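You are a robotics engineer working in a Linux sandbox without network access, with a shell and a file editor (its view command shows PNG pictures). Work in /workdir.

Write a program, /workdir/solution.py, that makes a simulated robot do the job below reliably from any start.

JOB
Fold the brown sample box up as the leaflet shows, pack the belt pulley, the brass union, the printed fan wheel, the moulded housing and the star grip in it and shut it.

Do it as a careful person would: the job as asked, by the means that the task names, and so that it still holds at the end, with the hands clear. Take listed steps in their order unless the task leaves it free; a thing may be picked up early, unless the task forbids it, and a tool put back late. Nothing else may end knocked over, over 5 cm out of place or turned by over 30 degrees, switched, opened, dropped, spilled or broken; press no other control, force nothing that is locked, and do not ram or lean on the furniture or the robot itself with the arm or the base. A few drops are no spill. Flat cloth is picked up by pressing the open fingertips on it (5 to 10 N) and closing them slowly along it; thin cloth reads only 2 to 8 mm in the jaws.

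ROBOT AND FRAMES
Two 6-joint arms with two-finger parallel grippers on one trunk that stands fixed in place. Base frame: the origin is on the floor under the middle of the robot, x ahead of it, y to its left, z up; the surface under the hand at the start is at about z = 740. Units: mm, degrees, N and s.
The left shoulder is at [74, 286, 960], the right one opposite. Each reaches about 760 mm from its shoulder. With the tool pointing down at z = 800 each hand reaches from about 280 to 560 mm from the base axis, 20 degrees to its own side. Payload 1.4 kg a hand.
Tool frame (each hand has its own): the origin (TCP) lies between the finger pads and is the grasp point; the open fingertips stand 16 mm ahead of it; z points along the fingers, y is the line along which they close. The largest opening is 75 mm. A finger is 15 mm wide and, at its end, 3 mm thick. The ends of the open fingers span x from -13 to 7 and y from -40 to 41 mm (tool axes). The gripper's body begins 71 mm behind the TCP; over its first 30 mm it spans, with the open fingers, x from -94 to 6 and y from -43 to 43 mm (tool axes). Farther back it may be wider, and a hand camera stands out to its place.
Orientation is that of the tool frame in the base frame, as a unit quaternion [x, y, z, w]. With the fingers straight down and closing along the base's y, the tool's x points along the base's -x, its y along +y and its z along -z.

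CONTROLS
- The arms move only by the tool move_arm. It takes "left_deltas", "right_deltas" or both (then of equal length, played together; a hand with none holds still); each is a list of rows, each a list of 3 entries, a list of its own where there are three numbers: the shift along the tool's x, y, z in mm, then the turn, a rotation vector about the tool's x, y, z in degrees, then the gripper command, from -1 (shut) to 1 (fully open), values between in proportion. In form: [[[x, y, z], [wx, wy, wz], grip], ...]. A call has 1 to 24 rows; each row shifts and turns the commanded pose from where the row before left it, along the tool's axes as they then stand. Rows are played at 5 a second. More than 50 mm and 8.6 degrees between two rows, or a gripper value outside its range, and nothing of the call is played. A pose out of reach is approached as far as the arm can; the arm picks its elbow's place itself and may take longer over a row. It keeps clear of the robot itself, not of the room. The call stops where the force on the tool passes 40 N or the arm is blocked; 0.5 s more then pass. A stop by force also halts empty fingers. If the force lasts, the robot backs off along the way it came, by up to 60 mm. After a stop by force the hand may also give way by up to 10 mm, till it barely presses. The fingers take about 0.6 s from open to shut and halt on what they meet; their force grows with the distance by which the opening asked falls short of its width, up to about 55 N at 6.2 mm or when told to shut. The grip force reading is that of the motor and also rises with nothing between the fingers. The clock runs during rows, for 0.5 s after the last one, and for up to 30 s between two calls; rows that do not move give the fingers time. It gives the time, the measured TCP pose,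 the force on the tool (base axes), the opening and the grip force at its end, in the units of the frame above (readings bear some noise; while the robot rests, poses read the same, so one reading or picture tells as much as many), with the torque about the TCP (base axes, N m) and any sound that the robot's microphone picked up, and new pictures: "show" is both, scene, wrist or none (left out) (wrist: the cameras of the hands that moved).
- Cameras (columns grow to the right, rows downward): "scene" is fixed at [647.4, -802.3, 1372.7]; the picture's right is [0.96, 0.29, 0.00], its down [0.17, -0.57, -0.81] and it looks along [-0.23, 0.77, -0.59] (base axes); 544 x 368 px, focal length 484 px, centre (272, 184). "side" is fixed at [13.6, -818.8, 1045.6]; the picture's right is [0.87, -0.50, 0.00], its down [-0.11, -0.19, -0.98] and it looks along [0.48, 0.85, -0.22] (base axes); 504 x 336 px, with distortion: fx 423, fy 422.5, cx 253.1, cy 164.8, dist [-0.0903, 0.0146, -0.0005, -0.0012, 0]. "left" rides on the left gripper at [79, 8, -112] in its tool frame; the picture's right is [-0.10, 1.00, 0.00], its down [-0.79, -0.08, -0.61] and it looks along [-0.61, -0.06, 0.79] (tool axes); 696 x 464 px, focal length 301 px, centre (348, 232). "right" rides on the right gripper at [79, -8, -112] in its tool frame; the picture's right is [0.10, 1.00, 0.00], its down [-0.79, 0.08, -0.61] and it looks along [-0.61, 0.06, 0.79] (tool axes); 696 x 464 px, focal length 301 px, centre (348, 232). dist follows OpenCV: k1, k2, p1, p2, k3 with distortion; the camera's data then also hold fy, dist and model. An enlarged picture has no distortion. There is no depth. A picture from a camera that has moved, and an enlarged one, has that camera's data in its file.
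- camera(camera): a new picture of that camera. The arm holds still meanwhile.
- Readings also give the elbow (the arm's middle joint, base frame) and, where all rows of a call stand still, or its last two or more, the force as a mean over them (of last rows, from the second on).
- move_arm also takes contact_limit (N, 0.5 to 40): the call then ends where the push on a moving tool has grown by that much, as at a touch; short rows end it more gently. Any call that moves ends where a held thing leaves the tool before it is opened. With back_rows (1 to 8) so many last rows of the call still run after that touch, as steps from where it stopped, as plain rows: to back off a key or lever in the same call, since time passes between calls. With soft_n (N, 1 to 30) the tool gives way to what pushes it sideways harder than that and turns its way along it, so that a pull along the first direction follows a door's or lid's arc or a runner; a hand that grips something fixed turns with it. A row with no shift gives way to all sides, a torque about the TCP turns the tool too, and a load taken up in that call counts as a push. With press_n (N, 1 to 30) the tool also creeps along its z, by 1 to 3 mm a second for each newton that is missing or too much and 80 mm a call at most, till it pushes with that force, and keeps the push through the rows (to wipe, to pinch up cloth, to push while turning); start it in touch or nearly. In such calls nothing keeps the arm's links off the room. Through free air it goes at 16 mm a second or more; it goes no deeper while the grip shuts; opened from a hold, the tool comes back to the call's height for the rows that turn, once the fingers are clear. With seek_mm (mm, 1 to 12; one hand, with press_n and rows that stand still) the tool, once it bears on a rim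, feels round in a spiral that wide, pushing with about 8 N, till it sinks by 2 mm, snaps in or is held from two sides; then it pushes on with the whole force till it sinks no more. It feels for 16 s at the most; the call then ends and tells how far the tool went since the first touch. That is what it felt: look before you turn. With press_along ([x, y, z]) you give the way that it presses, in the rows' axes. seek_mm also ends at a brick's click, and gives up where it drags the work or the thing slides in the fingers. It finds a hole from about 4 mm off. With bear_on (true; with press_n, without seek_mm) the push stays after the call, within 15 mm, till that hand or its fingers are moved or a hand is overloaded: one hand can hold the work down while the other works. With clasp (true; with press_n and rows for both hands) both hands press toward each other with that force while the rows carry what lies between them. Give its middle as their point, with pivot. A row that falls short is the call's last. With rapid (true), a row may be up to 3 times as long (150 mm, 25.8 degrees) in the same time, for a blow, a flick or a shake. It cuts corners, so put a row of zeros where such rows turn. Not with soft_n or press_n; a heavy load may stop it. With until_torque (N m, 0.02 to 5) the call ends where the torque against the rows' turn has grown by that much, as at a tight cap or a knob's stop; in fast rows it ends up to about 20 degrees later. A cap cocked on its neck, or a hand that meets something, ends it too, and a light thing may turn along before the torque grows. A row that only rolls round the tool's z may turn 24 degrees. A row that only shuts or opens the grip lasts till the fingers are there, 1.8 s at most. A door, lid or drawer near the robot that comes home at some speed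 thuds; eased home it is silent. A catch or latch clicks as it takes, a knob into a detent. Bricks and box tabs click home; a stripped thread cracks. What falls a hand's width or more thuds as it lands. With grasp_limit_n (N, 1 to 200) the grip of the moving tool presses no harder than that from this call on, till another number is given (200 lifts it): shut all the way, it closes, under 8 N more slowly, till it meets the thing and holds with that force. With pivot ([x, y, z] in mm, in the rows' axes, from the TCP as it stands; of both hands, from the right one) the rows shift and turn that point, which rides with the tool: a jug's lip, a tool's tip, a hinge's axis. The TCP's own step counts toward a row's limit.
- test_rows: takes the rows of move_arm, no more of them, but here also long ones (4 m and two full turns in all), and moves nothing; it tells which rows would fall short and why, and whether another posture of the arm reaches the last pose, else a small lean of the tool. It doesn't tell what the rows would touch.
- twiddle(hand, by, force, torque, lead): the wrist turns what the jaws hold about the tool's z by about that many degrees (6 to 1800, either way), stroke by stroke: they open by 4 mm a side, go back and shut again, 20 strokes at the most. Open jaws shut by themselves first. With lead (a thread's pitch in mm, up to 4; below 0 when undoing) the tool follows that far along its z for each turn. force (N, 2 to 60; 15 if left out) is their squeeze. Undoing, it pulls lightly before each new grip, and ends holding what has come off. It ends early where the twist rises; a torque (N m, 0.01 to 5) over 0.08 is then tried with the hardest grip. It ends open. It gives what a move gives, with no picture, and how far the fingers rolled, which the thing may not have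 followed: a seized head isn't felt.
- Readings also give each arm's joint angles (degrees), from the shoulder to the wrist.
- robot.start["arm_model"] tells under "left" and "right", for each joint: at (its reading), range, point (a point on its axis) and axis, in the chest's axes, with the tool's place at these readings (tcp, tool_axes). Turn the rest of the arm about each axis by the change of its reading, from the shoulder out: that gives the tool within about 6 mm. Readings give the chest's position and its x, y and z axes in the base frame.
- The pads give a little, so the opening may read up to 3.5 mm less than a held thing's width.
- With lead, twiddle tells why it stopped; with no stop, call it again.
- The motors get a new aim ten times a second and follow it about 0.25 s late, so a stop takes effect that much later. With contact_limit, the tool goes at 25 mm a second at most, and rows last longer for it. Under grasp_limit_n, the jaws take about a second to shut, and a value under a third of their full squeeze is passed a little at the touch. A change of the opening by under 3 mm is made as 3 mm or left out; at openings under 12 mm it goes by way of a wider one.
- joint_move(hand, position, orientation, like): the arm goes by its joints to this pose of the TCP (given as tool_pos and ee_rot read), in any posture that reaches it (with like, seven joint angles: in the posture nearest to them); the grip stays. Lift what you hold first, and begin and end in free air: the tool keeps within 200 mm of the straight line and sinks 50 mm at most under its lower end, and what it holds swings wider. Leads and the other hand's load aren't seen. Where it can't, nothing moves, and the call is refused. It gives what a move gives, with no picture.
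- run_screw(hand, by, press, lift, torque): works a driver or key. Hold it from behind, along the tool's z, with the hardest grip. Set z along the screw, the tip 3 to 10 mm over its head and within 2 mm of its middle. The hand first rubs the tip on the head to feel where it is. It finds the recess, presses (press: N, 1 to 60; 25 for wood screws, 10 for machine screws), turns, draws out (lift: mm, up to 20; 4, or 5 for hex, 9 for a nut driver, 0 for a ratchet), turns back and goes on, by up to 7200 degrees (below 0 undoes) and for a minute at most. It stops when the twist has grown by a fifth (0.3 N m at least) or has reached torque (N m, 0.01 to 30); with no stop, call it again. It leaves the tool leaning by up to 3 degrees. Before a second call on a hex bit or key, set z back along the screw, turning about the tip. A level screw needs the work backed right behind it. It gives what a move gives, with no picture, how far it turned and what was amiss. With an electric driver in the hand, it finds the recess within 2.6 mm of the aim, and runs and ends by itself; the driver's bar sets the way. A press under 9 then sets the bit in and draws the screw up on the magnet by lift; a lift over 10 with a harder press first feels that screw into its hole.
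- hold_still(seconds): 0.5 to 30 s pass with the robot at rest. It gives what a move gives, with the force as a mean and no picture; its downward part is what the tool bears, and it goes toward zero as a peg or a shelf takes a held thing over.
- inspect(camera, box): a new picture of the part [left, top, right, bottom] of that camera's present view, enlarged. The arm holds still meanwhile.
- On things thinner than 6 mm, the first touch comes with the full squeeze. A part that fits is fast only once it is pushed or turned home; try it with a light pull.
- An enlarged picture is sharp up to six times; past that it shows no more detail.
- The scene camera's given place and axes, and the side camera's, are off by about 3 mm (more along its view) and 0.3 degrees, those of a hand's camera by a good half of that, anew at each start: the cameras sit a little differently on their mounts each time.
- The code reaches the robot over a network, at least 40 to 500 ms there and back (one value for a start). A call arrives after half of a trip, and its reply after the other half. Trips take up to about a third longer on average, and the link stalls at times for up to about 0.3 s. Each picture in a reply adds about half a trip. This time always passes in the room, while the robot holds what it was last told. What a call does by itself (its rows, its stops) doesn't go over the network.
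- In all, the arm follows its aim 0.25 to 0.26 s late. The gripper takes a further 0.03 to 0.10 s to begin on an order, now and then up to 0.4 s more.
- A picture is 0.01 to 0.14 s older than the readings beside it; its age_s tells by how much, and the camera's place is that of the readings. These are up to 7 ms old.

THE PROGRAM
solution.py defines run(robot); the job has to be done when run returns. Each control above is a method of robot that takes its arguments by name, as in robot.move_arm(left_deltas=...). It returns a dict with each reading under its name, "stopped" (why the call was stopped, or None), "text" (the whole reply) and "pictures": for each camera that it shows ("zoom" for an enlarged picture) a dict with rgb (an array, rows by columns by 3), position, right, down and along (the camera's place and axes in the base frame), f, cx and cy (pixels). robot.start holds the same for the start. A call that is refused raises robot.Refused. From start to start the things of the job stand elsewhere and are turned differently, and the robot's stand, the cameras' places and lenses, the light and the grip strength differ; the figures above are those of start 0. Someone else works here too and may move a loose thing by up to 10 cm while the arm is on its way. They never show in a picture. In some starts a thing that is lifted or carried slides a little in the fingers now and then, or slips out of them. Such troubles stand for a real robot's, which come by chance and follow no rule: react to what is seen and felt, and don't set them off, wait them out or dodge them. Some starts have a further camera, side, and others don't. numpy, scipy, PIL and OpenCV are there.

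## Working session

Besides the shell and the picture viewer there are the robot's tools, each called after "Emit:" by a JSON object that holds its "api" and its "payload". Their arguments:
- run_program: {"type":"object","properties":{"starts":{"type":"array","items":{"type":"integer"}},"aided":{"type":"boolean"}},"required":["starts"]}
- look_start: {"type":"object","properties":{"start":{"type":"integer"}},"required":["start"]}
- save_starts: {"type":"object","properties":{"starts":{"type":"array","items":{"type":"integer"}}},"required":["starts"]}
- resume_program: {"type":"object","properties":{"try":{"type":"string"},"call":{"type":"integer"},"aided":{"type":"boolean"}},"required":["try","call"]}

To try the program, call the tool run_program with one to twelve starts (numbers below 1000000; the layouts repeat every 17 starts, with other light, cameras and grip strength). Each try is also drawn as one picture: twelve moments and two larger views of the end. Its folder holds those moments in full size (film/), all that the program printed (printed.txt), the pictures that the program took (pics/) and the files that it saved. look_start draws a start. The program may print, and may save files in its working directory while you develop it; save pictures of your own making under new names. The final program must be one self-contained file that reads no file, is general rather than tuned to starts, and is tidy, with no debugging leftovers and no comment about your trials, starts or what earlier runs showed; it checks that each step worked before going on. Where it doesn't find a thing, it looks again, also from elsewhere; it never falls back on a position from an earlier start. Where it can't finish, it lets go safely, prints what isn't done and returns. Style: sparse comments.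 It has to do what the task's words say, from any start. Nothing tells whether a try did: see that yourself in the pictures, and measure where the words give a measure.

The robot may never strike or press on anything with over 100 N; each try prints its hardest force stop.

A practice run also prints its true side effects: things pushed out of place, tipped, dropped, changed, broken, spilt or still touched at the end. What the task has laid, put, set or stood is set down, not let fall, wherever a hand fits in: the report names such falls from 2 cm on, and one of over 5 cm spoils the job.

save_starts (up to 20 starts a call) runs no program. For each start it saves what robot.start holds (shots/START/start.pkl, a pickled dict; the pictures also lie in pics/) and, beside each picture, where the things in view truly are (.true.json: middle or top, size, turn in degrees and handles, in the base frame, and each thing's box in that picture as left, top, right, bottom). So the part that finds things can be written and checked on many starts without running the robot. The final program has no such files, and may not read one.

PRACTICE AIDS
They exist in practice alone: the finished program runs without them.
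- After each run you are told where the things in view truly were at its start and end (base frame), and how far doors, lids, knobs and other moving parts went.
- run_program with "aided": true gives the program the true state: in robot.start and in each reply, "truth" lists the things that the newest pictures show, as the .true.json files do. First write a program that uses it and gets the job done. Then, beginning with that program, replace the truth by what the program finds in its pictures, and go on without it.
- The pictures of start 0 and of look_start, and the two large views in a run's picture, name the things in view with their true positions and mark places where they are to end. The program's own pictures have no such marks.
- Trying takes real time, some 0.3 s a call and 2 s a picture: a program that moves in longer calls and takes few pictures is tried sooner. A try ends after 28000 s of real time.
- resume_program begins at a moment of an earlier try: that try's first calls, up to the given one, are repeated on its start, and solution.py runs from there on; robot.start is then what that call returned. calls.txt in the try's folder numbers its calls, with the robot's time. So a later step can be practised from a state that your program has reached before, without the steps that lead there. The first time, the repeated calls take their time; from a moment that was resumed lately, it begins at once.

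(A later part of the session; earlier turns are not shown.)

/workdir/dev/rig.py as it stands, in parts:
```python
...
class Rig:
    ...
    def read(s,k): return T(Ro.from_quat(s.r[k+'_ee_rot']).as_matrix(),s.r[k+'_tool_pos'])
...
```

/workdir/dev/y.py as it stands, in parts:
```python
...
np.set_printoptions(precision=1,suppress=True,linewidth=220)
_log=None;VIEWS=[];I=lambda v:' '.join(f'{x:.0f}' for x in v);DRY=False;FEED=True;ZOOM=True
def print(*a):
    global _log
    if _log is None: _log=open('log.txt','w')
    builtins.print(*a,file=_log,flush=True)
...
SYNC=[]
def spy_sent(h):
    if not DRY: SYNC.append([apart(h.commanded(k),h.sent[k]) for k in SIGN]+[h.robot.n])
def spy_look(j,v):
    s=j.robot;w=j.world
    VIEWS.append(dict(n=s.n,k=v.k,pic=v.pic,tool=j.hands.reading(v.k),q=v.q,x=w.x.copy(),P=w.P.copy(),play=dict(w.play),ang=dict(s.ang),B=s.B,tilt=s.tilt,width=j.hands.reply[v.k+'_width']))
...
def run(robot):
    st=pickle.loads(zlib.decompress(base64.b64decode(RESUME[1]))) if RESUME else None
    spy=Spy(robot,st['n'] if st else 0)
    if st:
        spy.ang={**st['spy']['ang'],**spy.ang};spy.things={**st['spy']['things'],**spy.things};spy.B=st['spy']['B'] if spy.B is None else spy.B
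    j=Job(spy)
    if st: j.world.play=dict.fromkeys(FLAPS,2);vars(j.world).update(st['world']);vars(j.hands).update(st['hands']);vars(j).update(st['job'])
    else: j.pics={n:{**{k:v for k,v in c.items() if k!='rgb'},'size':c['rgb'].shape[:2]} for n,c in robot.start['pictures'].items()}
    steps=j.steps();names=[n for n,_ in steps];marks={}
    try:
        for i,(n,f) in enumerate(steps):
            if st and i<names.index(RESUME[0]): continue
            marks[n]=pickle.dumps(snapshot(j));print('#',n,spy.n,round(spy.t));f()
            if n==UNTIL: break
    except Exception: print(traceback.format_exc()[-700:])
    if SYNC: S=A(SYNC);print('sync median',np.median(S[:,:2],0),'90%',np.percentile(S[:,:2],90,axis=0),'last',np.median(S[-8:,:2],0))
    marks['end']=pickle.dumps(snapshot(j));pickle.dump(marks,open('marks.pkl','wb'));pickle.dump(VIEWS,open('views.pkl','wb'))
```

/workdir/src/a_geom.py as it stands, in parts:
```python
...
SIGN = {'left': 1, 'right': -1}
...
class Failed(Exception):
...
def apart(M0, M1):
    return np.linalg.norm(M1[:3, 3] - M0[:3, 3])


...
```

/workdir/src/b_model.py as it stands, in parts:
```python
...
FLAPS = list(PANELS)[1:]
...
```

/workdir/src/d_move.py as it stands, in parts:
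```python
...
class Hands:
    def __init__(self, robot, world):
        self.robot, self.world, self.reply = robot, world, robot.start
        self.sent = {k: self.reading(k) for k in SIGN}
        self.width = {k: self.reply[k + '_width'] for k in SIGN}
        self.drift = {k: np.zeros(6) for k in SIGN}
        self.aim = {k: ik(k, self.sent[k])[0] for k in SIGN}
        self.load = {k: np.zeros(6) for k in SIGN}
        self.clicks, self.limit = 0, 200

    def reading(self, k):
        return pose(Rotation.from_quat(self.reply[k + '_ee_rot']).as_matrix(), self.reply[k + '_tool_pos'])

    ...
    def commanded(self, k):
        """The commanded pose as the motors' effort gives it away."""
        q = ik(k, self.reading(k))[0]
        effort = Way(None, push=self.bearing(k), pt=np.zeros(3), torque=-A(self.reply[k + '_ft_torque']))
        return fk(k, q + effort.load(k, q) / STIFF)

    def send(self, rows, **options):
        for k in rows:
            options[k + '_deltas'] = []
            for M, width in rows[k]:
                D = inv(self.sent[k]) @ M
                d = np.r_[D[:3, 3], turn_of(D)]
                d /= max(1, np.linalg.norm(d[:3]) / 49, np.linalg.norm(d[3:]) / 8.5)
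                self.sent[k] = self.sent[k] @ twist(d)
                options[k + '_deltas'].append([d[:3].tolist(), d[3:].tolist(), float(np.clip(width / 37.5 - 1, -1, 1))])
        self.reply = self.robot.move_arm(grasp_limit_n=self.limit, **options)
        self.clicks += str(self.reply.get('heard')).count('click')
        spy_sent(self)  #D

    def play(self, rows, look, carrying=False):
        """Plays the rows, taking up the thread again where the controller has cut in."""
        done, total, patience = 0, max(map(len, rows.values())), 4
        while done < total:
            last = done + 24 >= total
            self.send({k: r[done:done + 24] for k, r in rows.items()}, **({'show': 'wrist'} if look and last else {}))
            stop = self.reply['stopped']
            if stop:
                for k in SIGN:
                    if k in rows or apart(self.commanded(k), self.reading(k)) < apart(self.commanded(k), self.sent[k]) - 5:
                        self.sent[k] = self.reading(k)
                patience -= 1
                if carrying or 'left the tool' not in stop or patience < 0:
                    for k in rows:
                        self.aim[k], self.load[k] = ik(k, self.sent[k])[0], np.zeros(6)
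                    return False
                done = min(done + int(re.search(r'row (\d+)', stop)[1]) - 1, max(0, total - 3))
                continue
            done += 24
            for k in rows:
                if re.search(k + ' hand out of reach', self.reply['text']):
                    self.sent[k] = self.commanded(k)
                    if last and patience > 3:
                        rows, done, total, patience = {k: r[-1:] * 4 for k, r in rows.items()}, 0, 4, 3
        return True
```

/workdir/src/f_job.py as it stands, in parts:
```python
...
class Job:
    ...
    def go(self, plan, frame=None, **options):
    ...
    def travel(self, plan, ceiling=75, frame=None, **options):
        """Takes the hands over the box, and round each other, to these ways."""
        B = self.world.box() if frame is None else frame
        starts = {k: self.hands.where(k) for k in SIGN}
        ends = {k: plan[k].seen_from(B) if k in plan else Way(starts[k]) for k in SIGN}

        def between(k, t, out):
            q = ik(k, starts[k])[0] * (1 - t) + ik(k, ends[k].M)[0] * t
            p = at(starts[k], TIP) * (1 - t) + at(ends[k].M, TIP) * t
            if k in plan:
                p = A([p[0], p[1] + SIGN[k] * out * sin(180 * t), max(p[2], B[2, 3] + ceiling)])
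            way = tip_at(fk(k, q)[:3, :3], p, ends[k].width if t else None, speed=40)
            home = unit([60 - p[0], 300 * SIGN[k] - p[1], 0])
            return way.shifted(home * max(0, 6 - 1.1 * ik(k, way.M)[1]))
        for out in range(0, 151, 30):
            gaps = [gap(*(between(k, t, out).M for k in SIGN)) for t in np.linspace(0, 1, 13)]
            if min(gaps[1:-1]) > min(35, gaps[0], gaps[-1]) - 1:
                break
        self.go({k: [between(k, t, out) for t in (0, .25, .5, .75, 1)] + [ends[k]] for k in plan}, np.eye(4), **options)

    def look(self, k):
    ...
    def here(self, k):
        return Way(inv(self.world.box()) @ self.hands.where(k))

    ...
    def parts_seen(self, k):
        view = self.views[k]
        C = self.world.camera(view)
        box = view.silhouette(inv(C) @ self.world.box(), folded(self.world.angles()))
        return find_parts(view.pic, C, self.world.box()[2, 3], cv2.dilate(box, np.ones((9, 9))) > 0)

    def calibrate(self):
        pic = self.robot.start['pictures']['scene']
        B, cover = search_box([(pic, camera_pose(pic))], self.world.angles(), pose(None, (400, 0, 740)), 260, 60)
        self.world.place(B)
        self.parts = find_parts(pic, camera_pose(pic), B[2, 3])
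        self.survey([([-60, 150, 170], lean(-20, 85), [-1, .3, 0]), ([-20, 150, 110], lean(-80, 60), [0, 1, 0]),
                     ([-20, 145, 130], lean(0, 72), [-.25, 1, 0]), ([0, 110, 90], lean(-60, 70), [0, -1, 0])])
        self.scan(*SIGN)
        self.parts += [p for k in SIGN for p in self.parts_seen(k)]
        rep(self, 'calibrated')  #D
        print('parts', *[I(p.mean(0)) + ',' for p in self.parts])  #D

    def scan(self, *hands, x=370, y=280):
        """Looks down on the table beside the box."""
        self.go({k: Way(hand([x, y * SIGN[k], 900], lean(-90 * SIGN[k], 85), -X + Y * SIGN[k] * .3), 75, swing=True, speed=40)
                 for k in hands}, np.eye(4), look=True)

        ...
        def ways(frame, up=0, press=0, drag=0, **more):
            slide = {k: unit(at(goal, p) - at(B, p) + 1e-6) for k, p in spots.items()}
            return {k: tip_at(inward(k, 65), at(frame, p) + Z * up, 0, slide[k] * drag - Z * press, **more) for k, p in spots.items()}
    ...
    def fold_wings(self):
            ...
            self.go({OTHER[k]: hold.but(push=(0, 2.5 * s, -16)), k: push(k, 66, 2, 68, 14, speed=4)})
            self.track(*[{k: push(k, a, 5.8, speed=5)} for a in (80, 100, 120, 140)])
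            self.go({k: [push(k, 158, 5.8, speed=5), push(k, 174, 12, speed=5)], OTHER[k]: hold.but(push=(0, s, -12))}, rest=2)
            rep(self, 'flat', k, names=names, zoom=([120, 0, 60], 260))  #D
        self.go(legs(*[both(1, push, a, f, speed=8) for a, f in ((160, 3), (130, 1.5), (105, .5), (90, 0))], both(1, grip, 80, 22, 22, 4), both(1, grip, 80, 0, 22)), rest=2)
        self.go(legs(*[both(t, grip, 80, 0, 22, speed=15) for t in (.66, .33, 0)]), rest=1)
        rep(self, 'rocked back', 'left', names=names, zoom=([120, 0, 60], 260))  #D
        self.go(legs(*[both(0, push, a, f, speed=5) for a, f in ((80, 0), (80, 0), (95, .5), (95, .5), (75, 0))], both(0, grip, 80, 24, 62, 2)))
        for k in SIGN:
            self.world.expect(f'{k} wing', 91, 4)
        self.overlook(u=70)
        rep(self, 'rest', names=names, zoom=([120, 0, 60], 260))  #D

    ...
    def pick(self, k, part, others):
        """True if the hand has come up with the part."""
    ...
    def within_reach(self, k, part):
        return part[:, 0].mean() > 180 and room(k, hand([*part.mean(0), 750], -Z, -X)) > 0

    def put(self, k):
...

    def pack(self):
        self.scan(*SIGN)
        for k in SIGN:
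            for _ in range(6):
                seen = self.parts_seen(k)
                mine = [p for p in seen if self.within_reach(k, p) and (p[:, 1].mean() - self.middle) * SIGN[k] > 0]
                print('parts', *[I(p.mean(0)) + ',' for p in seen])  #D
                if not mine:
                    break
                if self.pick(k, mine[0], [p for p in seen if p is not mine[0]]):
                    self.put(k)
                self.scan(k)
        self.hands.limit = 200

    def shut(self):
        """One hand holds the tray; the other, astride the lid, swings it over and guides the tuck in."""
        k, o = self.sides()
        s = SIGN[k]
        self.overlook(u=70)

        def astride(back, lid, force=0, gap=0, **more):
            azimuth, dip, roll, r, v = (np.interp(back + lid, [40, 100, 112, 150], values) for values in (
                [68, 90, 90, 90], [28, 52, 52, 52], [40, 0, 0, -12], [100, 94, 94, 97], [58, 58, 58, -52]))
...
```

View /workdir/tmp/a.png

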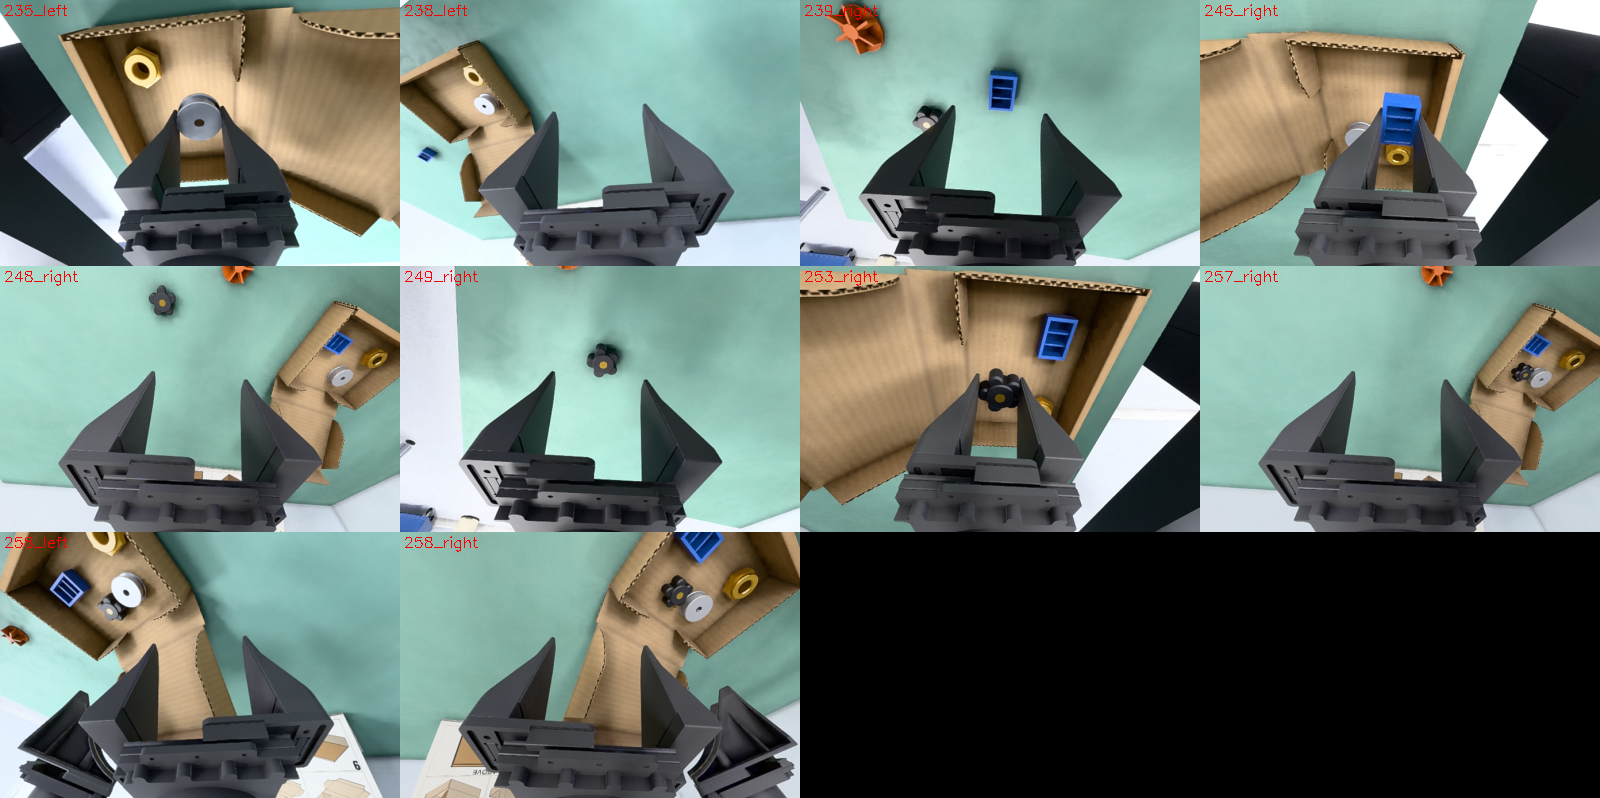

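```bash
cd /workdir && python3 - <<'EOF'
import re
p='src/d_move.py';s=open(p).read()
s=s.replace("""        self.clicks, self.limit = 0, 200
""","""        self.clicks, self.limit, self.lost = 0, 200, set()
""")
s=s.replace("""    def send(self, rows, **options):""","""    def resync(self, k):
        \"\"\"In free air: makes sure that the robot's commanded pose is the one reckoned with here.\"\"\"
        M = self.sent[k]
        try:
            self.reply = self.robot.joint_move(hand=k, position=M[:3, 3].tolist(), like=list(self.reply[k + '_joint angles']),
                                               orientation=Rotation.from_matrix(M[:3, :3]).as_quat().tolist())
            self.lost.discard(k)
        except self.robot.Refused:
            print('  resync refused', k)  #D
            pass

    def send(self, rows, **options):""")
s=s.replace("""                for k in SIGN:
                    if k in rows or apart(self.commanded(k), self.reading(k)) < apart(self.commanded(k), self.sent[k]) - 5:
                        self.sent[k] = self.reading(k)
""","""                self.lost = set(SIGN) - set(rows)
                for k in SIGN:
                    if k in rows or apart(self.commanded(k), self.reading(k)) < apart(self.commanded(k), self.sent[k]) - 15:
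                        self.sent[k] = self.reading(k)
""")
s=s.replace("""                    self.sent[k] = self.commanded(k)
""","""                    self.sent[k] = self.commanded(k)
                    self.lost.add(k)
""")
s=s.replace("        spy_sent(self)  #D\n","")
open(p,'w').write(s)
p='src/f_job.py';s=open(p).read()
s=s.replace("""        self.go({k: [between(k, t, out) for t in (0, .25, .5, .75, 1)] + [ends[k]] for k in plan}, np.eye(4), **options)
""","""        ways = {k: [between(k, t, out) for t in (0, .25, .5, .75, 1)] + [ends[k]] for k in plan}
        for k in self.hands.lost & set(plan):
            self.go({k: ways[k][0]}, np.eye(4), carrying=options.get('carrying', False))
            self.hands.resync(k)
        self.go(ways, np.eye(4), **options)
""")
s=s.replace("""    def scan(self, *hands, x=370, y=280):""","""    def scan(self, *hands, x=290, y=290):""")
s=s.replace("""        self.scan(*SIGN)
        self.parts += [p for k in SIGN for p in self.parts_seen(k)]
""","""        self.scan(*SIGN, y=350)
        self.parts += [p for k in SIGN for p in self.parts_seen(k)]
""")
old=s[s.index("    def pack(self):"):s.index("    def shut(self):")]
new='''    def pack(self):
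        self.scan(*SIGN)
        for x, y in ((290, 290), (300, 400), (400, 260), (270, 200), (420, 420), (470, 250)):
            for k in SIGN:
                for _ in range(5):
                    if not self.spots:
                        self.hands.limit = 200
                        return
                    self.scan(k, x=x, y=y)
                    seen = self.parts_seen(k)
                    mine = [p for p in seen if self.within_reach(k, p) and (p[:, 1].mean() - self.middle) * SIGN[k] > 0]
                    print('parts', *[I(p.mean(0)) + ',' for p in seen])  #D
                    if not mine:
                        break
                    if self.pick(k, mine[0], [p for p in seen if p is not mine[0]]):
                        self.put(k)
        raise Failed('not all parts were found')

'''
s=s.replace(old,new)
open(p,'w').write(s)
p='dev/y.py';s=open(p).read()
s=s.replace("""SYNC=[]
def spy_sent(h):
    if not DRY: SYNC.append([apart(h.commanded(k),h.sent[k]) for k in SIGN]+[h.robot.n])
""","")
s=re.sub(r"    if SYNC:.*\n","",s)
s=s.replace("FEED=True;ZOOM=True","FEED=False;ZOOM=True")
s=s.replace("if st: j.world.play=dict.fromkeys(FLAPS,2);","if st: j.world.play=dict.fromkeys(FLAPS,2);")
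open(p,'w').write(s)
EOF
dev/b ZOOM=False && SKIP="right side,left ears,right ears,tip front,wings" python3 dev/fake.py 13 1 | cut -c1-150 | head -50
```

```text
layout 13 sim time 587
layout 1 sim time 588
   calibrate LIMIT 3 right 30 18 123 21 80 120 218
```

Emit:
{"api": "run_program", "payload": {"starts": [13,1,7,0], "aided": true}}

```text
start 13: the program ran to its end; ended at 401 s after 120 calls; force stops 1, the hardest at 40 N; side effects: return box left front ear is still touched; picture: runs/055_start13/film.png
truly, at the start (base frame, mm): brown sample box middle [404.0, -59.0, 741.0], turned -89.0 degrees; belt pulley middle [320.0, 217.0, 748.0], turned -58.0 degrees; brown sample box inside top [406.0, -59.0, 743.0], turned -89.0 degrees; brass union middle [452.0, 261.0, 749.0], turned -21.0 degrees; printed fan wheel middle [285.0, -249.0, 749.0], turned -98.0 degrees; moulded housing middle [430.0, -262.0, 748.0], turned 105.0 degrees; star grip middle [356.0, -331.0, 749.0], turned -88.0 degrees; brown sample box right front ear middle [313.0, -175.0, 741.0], turned to -0.0 degrees (shut 90.0, open 0.0); brown sample box right side middle [407.0, -173.0, 741.0], turned to 0.0 degrees (shut 90.0, open 0.0); brown sample box left front ear middle [307.0, 53.0, 741.0], turned to -0.0 degrees (shut 90.0, open 0.0); brown sample box front wall middle [312.0, -61.0, 741.0], turned to -0.0 degrees (shut 90.0, open 0.0); brown sample box wall top middle [286.0, -62.0, 741.0], turned to -0.0 degrees (shut 90.0, open 0.0); brown sample box inner wall middle [261.0, -62.0, 741.0], turned to 0.0 degrees (shut 90.0, open 0.0); brown sample box right back ear middle [498.0, -170.0, 741.0], turned to 0.0 degrees (shut 90.0, open 0.0); brown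 sample box left side middle [401.0, 55.0, 741.0], turned to 0.0 degrees (shut 90.0, open 0.0); brown sample box back wall middle [496.0, -56.0, 741.0], turned to -0.0 degrees (shut 90.0, open 0.0)
truly, at the end (base frame, mm): brown sample box middle [391.0, 22.0, 743.0], turned -69.0 degrees; belt pulley middle [320.0, 217.0, 748.0], turned -58.0 degrees; brown sample box inside top [393.0, 22.0, 744.0], turned -69.0 degrees; brass union middle [452.0, 261.0, 749.0], turned -21.0 degrees; printed fan wheel middle [285.0, -249.0, 749.0], turned -98.0 degrees; moulded housing middle [430.0, -262.0, 748.0], turned 105.0 degrees; star grip middle [356.0, -331.0, 749.0], turned -88.0 degrees; brown sample box left front ear middle [296.0, 61.0, 772.0], turned to 71.9 degrees (shut 90.0, open 0.0); brown sample box right back ear middle [480.0, -27.0, 772.0], turned to 90.0 degrees (shut 90.0, open 0.0); brown sample box right side middle [427.0, -72.0, 762.0], turned to 67.9 degrees (shut 90.0, open 0.0); brown sample box front wall middle [310.0, -9.0, 756.0], turned to 37.6 degrees (shut 90.0, open 0.0); brown sample box wall top middle [293.0, -16.0, 774.0], turned to 41.0 degrees (shut 90.0, open 0.0); brown sample box inner wall middle [290.0, -17.0, 799.0], turned to 5.8 degrees (shut 90.0, open 0.0); brown sample box left side middle [357.0, 112.0, 766.0], turned to 76.4 degrees (shut 90.0, open 0.0); brown sample box back wall middle [477.0, 54.0, 743.0], turned to 0.0 degrees (shut 90.0, open 0.0); brown sample box right front ear middle [344.0, -79.0, 772.0], turned to 60.8 degrees (shut 90.0, open 0.0)
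truly, parts that move: brown sample box right front ear turns from 90 (shut) to 0 (open) degrees: -0 at the start, -2.9 to 113.1 on the way, 60.8 at the end; brown sample box right side turns from 90 (shut) to 0 (open) degrees: 0 at the start, -0.1 to 135.9 on the way, 67.9 at the end; brown sample box left front ear turns from 90 (shut) to 0 (open) degrees: -0 at the start, -2.7 to 115.3 on the way, 71.9 at the end; brown sample box front wall turns from 90 (shut) to 0 (open) degrees: -0 at the start, -0.1 to 90.7 on the way, 37.6 at the end; brown sample box wall top turns from 90 (shut) to 0 (open) degrees: -0 at the start, -0 to 97.4 on the way, 41 at the end; brown sample box inner wall turns from 90 (shut) to 0 (open) degrees: 0 at the start, -11.2 to 109.4 on the way, 5.8 at the end; brown sample box right back ear turns from 90 (shut) to 0 (open) degrees: 0 at the start, -2.8 to 172 on the way, 90 at the end; brown sample box left side turns from 90 (shut) to 0 (open) degrees: 0 at the start, 0 to 135.8 on the way, 76.4 at the end

start 1: the program ran to its end; ended at 115 s after 30 calls; force stops 1, the hardest at 40 N; side effects: none; picture: runs/055_start1/film.png
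truly, at the start (base frame, mm): brown sample box middle [375.0, 114.0, 741.0], turned -85.0 degrees; belt pulley middle [332.0, 293.0, 748.0], turned -83.0 degrees; brown sample box inside top [377.0, 114.0, 743.0], turned -85.0 degrees; brass union middle [472.0, 333.0, 749.0], turned -13.0 degrees; printed fan wheel middle [320.0, -176.0, 749.0], turned -102.0 degrees; moulded housing middle [460.0, -194.0, 748.0], turned 52.0 degrees; star grip middle [368.0, -252.0, 749.0], turned -69.0 degrees; brown sample box front wall middle [284.0, 105.0, 741.0], turned to -0.0 degrees (shut 90.0, open 0.0); brown sample box wall top middle [258.0, 102.0, 741.0], turned to -0.0 degrees (shut 90.0, open 0.0); brown sample box inner wall middle [233.0, 100.0, 741.0], turned to 0.0 degrees (shut 90.0, open 0.0); brown sample box left front ear middle [271.0, 218.0, 741.0], turned to -0.0 degrees (shut 90.0, open 0.0); brown sample box right front ear middle [292.0, -9.0, 741.0], turned to -0.0 degrees (shut 90.0, open 0.0); brown sample box left side middle [364.0, 227.0, 741.0], turned to 0.0 degrees (shut 90.0, open 0.0); brown sample box right side middle [386.0, 0.0, 741.0], turned to 0.0 degrees (shut 90.0, open 0.0); brown sample box back wall middle [467.0, 122.0, 741.0], turned to -0.0 degrees (shut 90.0, open 0.0); brown sample box left back ear middle [455.0, 236.0, 741.0], turned to 0.0 degrees (shut 90.0, open 0.0)
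truly, at the end (base frame, mm): brown sample box middle [378.0, 49.0, 741.0], turned -89.0 degrees; belt pulley middle [332.0, 293.0, 748.0], turned -83.0 degrees; brown sample box inside top [380.0, 49.0, 743.0], turned -89.0 degrees; brass union middle [472.0, 333.0, 749.0], turned -13.0 degrees; printed fan wheel middle [320.0, -176.0, 749.0], turned -102.0 degrees; moulded housing middle [460.0, -194.0, 748.0], turned 52.0 degrees; star grip middle [368.0, -252.0, 749.0], turned -69.0 degrees; brown sample box left side middle [377.0, 163.0, 743.0], turned to 3.3 degrees (shut 90.0, open 0.0); brown sample box right side middle [380.0, -65.0, 741.0], turned to -0.0 degrees (shut 90.0, open 0.0); brown sample box right back ear middle [471.0, -64.0, 742.0], turned to 0.1 degrees (shut 90.0, open 0.0); brown sample box left back ear middle [468.0, 164.0, 743.0], turned to 0.4 degrees (shut 90.0, open 0.0); brown sample box left front ear middle [283.0, 162.0, 743.0], turned to 0.2 degrees (shut 90.0, open 0.0); brown sample box right front ear middle [286.0, -66.0, 742.0], turned to 0.1 degrees (shut 90.0, open 0.0); brown sample box back wall middle [470.0, 50.0, 741.0], turned to 0.0 degrees (shut 90.0, open 0.0); brown sample box front wall middle [287.0, 48.0, 742.0], turned to 0.1 degrees (shut 90.0, open 0.0); brown sample box right lid wing middle [561.0, -52.0, 742.0], turned to -0.0 degrees (shut 90.0, open 0.0)
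truly, parts that move: brown sample box front wall turns from 90 (shut) to 0 (open) degrees: -0 at the start, -0 to 0.2 on the way, 0.1 at the end; brown sample box wall top turns from 90 (shut) to 0 (open) degrees: -0 at the start, -0 to -0 on the way, -0 at the end; brown sample box inner wall turns from 90 (shut) to 0 (open) degrees: 0 at the start, 0 to 0 on the way, -0 at the end; brown sample box left front ear turns from 90 (shut) to 0 (open) degrees: -0 at the start, -0 to 0.2 on the way, 0.2 at the end; brown sample box right front ear turns from 90 (shut) to 0 (open) degrees: -0 at the start, -0.2 to 0.1 on the way, 0.1 at the end; brown sample box left side turns from 90 (shut) to 0 (open) degrees: 0 at the start, -0.1 to 5.6 on the way, 3.3 at the end; brown sample box right side turns from 90 (shut) to 0 (open) degrees: 0 at the start, 0 to 0.6 on the way, -0 at the end; brown sample box back wall turns from 90 (shut) to 0 (open) degrees: -0 at the start, -0 to 0.1 on the way, 0 at the end

start 7: the program ran to its end; ended at 88 s after 25 calls; force stops 1, the hardest at 40 N; side effects: sample union is still touched; picture: runs/055_start7/film.png
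truly, at the start (base frame, mm): brown sample box middle [347.0, -33.0, 741.0], turned -110.0 degrees; belt pulley middle [299.0, 173.0, 748.0], turned -94.0 degrees; brown sample box inside top [348.0, -34.0, 743.0], turned -110.0 degrees; brass union middle [406.0, 222.0, 749.0], turned 9.0 degrees; printed fan wheel middle [250.0, -296.0, 749.0], turned -75.0 degrees; moulded housing middle [396.0, -290.0, 748.0], turned 62.0 degrees; star grip middle [314.0, -336.0, 749.0], turned -97.0 degrees; brown sample box left front ear middle [296.0, 106.0, 741.0], turned to -0.0 degrees (shut 90.0, open 0.0); brown sample box left side middle [385.0, 74.0, 741.0], turned to 0.0 degrees (shut 90.0, open 0.0); brown sample box front wall middle [260.0, -2.0, 741.0], turned to -0.0 degrees (shut 90.0, open 0.0); brown sample box right side middle [308.0, -141.0, 741.0], turned to 0.0 degrees (shut 90.0, open 0.0); brown sample box right back ear middle [394.0, -172.0, 741.0], turned to 0.0 degrees (shut 90.0, open 0.0); brown sample box wall top middle [236.0, 6.0, 741.0], turned to -0.0 degrees (shut 90.0, open 0.0); brown sample box inner wall middle [212.0, 15.0, 741.0], turned to 0.0 degrees (shut 90.0, open 0.0); brown sample box right front ear middle [219.0, -109.0, 741.0], turned to -0.0 degrees (shut 90.0, open 0.0); brown sample box left back ear middle [471.0, 43.0, 741.0], turned to 0.0 degrees (shut 90.0, open 0.0)
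truly, at the end (base frame, mm): brown sample box middle [359.0, -36.0, 742.0], turned -101.0 degrees; belt pulley middle [299.0, 173.0, 748.0], turned -94.0 degrees; brown sample box inside top [360.0, -36.0, 743.0], turned -101.0 degrees; brass union middle [406.0, 221.0, 749.0], turned 9.0 degrees; printed fan wheel middle [250.0, -296.0, 749.0], turned -75.0 degrees; moulded housing middle [396.0, -290.0, 748.0], turned 62.0 degrees; star grip middle [314.0, -336.0, 749.0], turned -97.0 degrees; brown sample box right side middle [337.0, -148.0, 741.0], turned to 0.0 degrees (shut 90.0, open 0.0); brown sample box left side middle [381.0, 76.0, 742.0], turned to -0.0 degrees (shut 90.0, open 0.0); brown sample box right back ear middle [426.0, -166.0, 742.0], turned to 0.0 degrees (shut 90.0, open 0.0); brown sample box left back ear middle [470.0, 58.0, 742.0], turned to 0.3 degrees (shut 90.0, open 0.0); brown sample box right front ear middle [244.0, -130.0, 742.0], turned to 0.0 degrees (shut 90.0, open 0.0); brown sample box left front ear middle [288.0, 94.0, 742.0], turned to 0.1 degrees (shut 90.0, open 0.0); brown sample box back wall middle [449.0, -54.0, 742.0], turned to 0.1 degrees (shut 90.0, open 0.0); brown sample box right lid wing middle [516.0, -173.0, 742.0], turned to 0.0 degrees (shut 90.0, open 0.0); brown sample box front wall middle [269.0, -18.0, 742.0], turned to 0.1 degrees (shut 90.0, open 0.0)
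truly, parts that move: brown sample box left front ear turns from 90 (shut) to 0 (open) degrees: -0 at the start, -0 to 0.1 on the way, 0.1 at the end; brown sample box left side turns from 90 (shut) to 0 (open) degrees: 0 at the start, -0.1 to 0.1 on the way, -0 at the end; brown sample box front wall turns from 90 (shut) to 0 (open) degrees: -0 at the start, -0 to 0.1 on the way, 0.1 at the end; brown sample box right side turns from 90 (shut) to 0 (open) degrees: 0 at the start, 0 to 0.9 on the way, 0 at the end; brown sample box right back ear turns from 90 (shut) to 0 (open) degrees: 0 at the start, 0 to 0.1 on the way, 0 at the end; brown sample box wall top turns from 90 (shut) to 0 (open) degrees: -0 at the start, -0 to -0 on the way, 0 at the end; brown sample box inner wall turns from 90 (shut) to 0 (open) degrees: 0 at the start, 0 to 0 on the way, 0 at the end; brown sample box right front ear turns from 90 (shut) to 0 (open) degrees: -0 at the start, -0.1 to 0.1 on the way, 0 at the end

start 0: the program ran to its end; ended at 399 s after 130 calls; force stops 1, the hardest at 40 N; side effects: return box front is still touched; picture: runs/055_start0/film.png
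truly, at the start (base frame, mm): brown sample box middle [437.0, -69.0, 741.0], turned -60.0 degrees; belt pulley middle [407.0, 176.0, 748.0], turned -90.0 degrees; brown sample box inside top [439.0, -69.0, 743.0], turned -60.0 degrees; brass union middle [494.0, 211.0, 749.0], turned 12.0 degrees; printed fan wheel middle [370.0, -285.0, 749.0], turned -102.0 degrees; moulded housing middle [478.0, -262.0, 748.0], turned 70.0 degrees; star grip middle [419.0, -346.0, 749.0], turned -110.0 degrees; brown sample box left front ear middle [299.0, -17.0, 741.0], turned to -0.0 degrees (shut 90.0, open 0.0); brown sample box inner wall middle [313.0, -140.0, 741.0], turned to 0.0 degrees (shut 90.0, open 0.0); brown sample box right front ear middle [412.0, -215.0, 741.0], turned to -0.0 degrees (shut 90.0, open 0.0); brown sample box wall top middle [335.0, -128.0, 741.0], turned to -0.0 degrees (shut 90.0, open 0.0); brown sample box left side middle [380.0, 30.0, 741.0], turned to 0.0 degrees (shut 90.0, open 0.0); brown sample box front wall middle [357.0, -115.0, 741.0], turned to -0.0 degrees (shut 90.0, open 0.0); brown sample box right side middle [494.0, -169.0, 741.0], turned to 0.0 degrees (shut 90.0, open 0.0); brown sample box left back ear middle [460.0, 75.0, 741.0], turned to 0.0 degrees (shut 90.0, open 0.0); brown sample box back wall middle [517.0, -24.0, 741.0], turned to -0.0 degrees (shut 90.0, open 0.0)
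truly, at the end (base frame, mm): brown sample box middle [315.0, -53.0, 742.0], turned -100.0 degrees; belt pulley middle [407.0, 176.0, 748.0], turned -90.0 degrees; brown sample box inside top [317.0, -53.0, 743.0], turned -100.0 degrees; brass union middle [494.0, 211.0, 749.0], turned 12.0 degrees; printed fan wheel middle [370.0, -285.0, 749.0], turned -102.0 degrees; moulded housing middle [461.0, -254.0, 748.0], turned 74.0 degrees; star grip middle [419.0, -346.0, 749.0], turned -110.0 degrees; brown sample box left front ear middle [241.0, 67.0, 760.0], turned to -1.5 degrees (shut 90.0, open 0.0); brown sample box left side middle [334.0, 50.0, 760.0], turned to 55.1 degrees (shut 90.0, open 0.0); brown sample box right lid wing middle [475.0, -187.0, 742.0], turned to 1.2 degrees (shut 90.0, open 0.0); brown sample box lid flap middle [572.0, -99.0, 742.0], turned to 0.1 degrees (shut 90.0, open 0.0); brown sample box front wall middle [225.0, -37.0, 741.0], turned to -0.1 degrees (shut 90.0, open 0.0); brown sample box wall top middle [200.0, -32.0, 742.0], turned to 9.6 degrees (shut 90.0, open 0.0); brown sample box lid middle [491.0, -84.0, 741.0], turned to 0.0 degrees (shut 90.0, open 0.0); brown sample box inner wall middle [175.0, -28.0, 746.0], turned to -0.7 degrees (shut 90.0, open 0.0); brown sample box left back ear middle [410.0, 19.0, 772.0], turned to 55.3 degrees (shut 90.0, open 0.0)
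truly, parts that move: brown sample box left front ear turns from 90 (shut) to 0 (open) degrees: -0 at the start, -4.3 to 3.2 on the way, -1.5 at the end; brown sample box inner wall turns from 90 (shut) to 0 (open) degrees: 0 at the start, -0.8 to 3.5 on the way, -0.7 at the end; brown sample box right front ear turns from 90 (shut) to 0 (open) degrees: -0 at the start, -2.8 to 112.8 on the way, 20.5 at the end; brown sample box wall top turns from 90 (shut) to 0 (open) degrees: -0 at the start, -0.1 to 28.7 on the way, 9.6 at the end; brown sample box left side turns from 90 (shut) to 0 (open) degrees: 0 at the start, -0.1 to 135.2 on the way, 55.1 at the end; brown sample box front wall turns from 90 (shut) to 0 (open) degrees: -0 at the start, -2.7 to 2 on the way, -0.1 at the end; brown sample box right side turns from 90 (shut) to 0 (open) degrees: 0 at the start, -0.1 to 135.9 on the way, 61.1 at the end; brown sample box left back ear turns from 90 (shut) to 0 (open) degrees: 0 at the start, -1.6 to 137.6 on the way, 55.3 at the end
```

```bash
cd /workdir; for s in 1 7; do echo == $s; cut -c1-170 runs/055_start$s/log.txt | grep -v "CLASH 1[3-6].*box" | head -45; done
```

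```text
== 1
# calibrate 0 0
LIMIT 3 right 30 18 123 21 80 120 218
6 calibrated | dB -7 2 -0 0 |
parts 467 335, 325 294, 455 -190, 318 -170, 464 -195, 325 -172, 481 331, 337 292, 483 336, 467 -196, 377 -252, 322 -180,
# straighten 6 24
  look 9 left [205  15] [ -2.  -14.   -0.3]
  look 9 right [198  18] [0.5 1.  0. ]
  look 10 left [250  50] [ 0.4  0.5 -0.1]
10 straight | dB -6 2 0 0 |
# tip left 10 42
  look 11 right [127  15] [-0.  -0.  -0.2]
13 in | 29 -136 0 | F 1 6 -2 w 71 | dB -6 2 0 0 |
14 top | 34 -70 119 | F 6 5 1 w 70 | dB -6 1 0 2 | 1.6 1.3
16 set | dB -6 1 0 0 | 3.1 1.3
# left side 16 67
19 under | -1 144 2 | F -0 -4 -3 w 0 | dB -6 1 -0 0 | 3.1
20 a60 | 2 97 38 | F 1 -1 1 w 0 | dB -6 1 -0 0 | 5.6
21 a150 | 2 55 14 | F 1 -1 -1 w 0 | dB -6 1 -0 0 | 5.6
23 rest | dB -6 2 -0 0 | 5.6
# tip right 23 90
  look 24 left [176   9] [ 0.3  0.  -0. ]
CLASH 24 table left -36
CLASH 25 table left -36
27 top | 20 75 123 | F 3 1 2 w 0 | dB -5 -5 0 0 | -0.0 3.3
CLASH 29 table left -36
STOP 30 stopped in row 15 (left hand): the force on the tool passed its limit at 40 N (the readings are from after the stop); the commanded pose is now the me
pshot(j));print('#',n,spy.n,round(spy.t));f()
                                                                       ~^^
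  File "solution.py", line 1279, in <lambda>
    ('tip right', lambda: self.tip_by_wall('left', 'right side', self.hold('right', 20, -116))),
                          ~~~~~~~~~~~~~~~~^^^^^^^^^^^^^^^^^^^^^^^^^^^^^^^^^^^^^^^^^^^^^^^^^^^^
  File "solution.py", line 912, in tip_by_wall
    self.go({k: [grip(0, speed=8), grip(0), grip(0, 40), grip(0, 40), grip(0, 40, 55)]})
    ~~~~~~~^^^^^^^^^^^^^^^^^^^^^^^^^^^^^^^^^^^^^^^^^^^^^^^^^^^^^^^^^^^^^^^^^^^^^^^^^^^^^
  File "solution.py", line 729, in go
    raise Failed('the arm was stopped')
<run_path>.Failed: the arm was stopped

== 7
# calibrate 0 0
6 calibrated | dB -8 6 1 0 |
parts 314 -325, 245 -288, 397 -276, 406 242, 399 -299, 420 210, 306 163, 420 216, 310 165, 400 -297, 316 -346, 250 -309,
# straighten 6 22
  look 9 left [194  15] [-12.2  -1.7   0.1]
  look 10 left [251  28] [-0.5 -0.4  0.3]
10 straight | dB -8 7 1 0 |
# tip left 10 37
  look 11 right [120  18] [-0.1  0.  -0.1]
13 in | 29 -136 0 | F 2 7 -2 w 71 | dB -8 8 1 0 |
14 top | 40 -71 123 | F 5 4 2 w 70 | dB -7 7 1 0 | -0.0 1.2
16 set | dB -7 7 1 0 | -0.0 1.2
# left side 16 60
19 under | 0 137 0 | F -2 -2 -2 w 0 | dB -7 7 1 0 | 0.0
20 a60 | 2 95 40 | F -1 -0 1 w 0 | dB -7 7 1 0 | 0.0
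21 a150 | 2 52 15 | F 2 -3 -0 w 0 | dB -7 7 1 0 | 0.0
23 rest | dB -7 7 1 0 | 0.0
# tip right 23 80
  look 24 left [178  13] [1.4 0.6 0.1]
LIMIT 24 left 8 83 103 -97 11 90 150
CLASH 24 table left -47
STOP 25 stopped in row 17 (left hand): the force on the tool passed its limit at 40 N (the readings are from after the stop); the commanded pose is now the me
1362, in run
    marks[n]=pickle.dumps(snapshot(j));print('#',n,spy.n,round(spy.t));f()
                                                                       ~^^
  File "solution.py", line 1279, in <lambda>
    ('tip right', lambda: self.tip_by_wall('left', 'right side', self.hold('right', 20, -116))),
                          ~~~~~~~~~~~~~~~~^^^^^^^^^^^^^^^^^^^^^^^^^^^^^^^^^^^^^^^^^^^^^^^^^^^^
  File "solution.py", line 906, in tip_by_wall
    self.go({o: hold[1:], k: [grip(0, 40, speed=12), grip(0, 40)]})
    ~~~~~~~^^^^^^^^^^^^^^^^^^^^^^^^^^^^^^^^^^^^^^^^^^^^^^^^^^^^^^^^
  File "solution.py", line 729, in go
    raise Failed('the arm was stopped')
<run_path>.Failed: the arm was stopped
```

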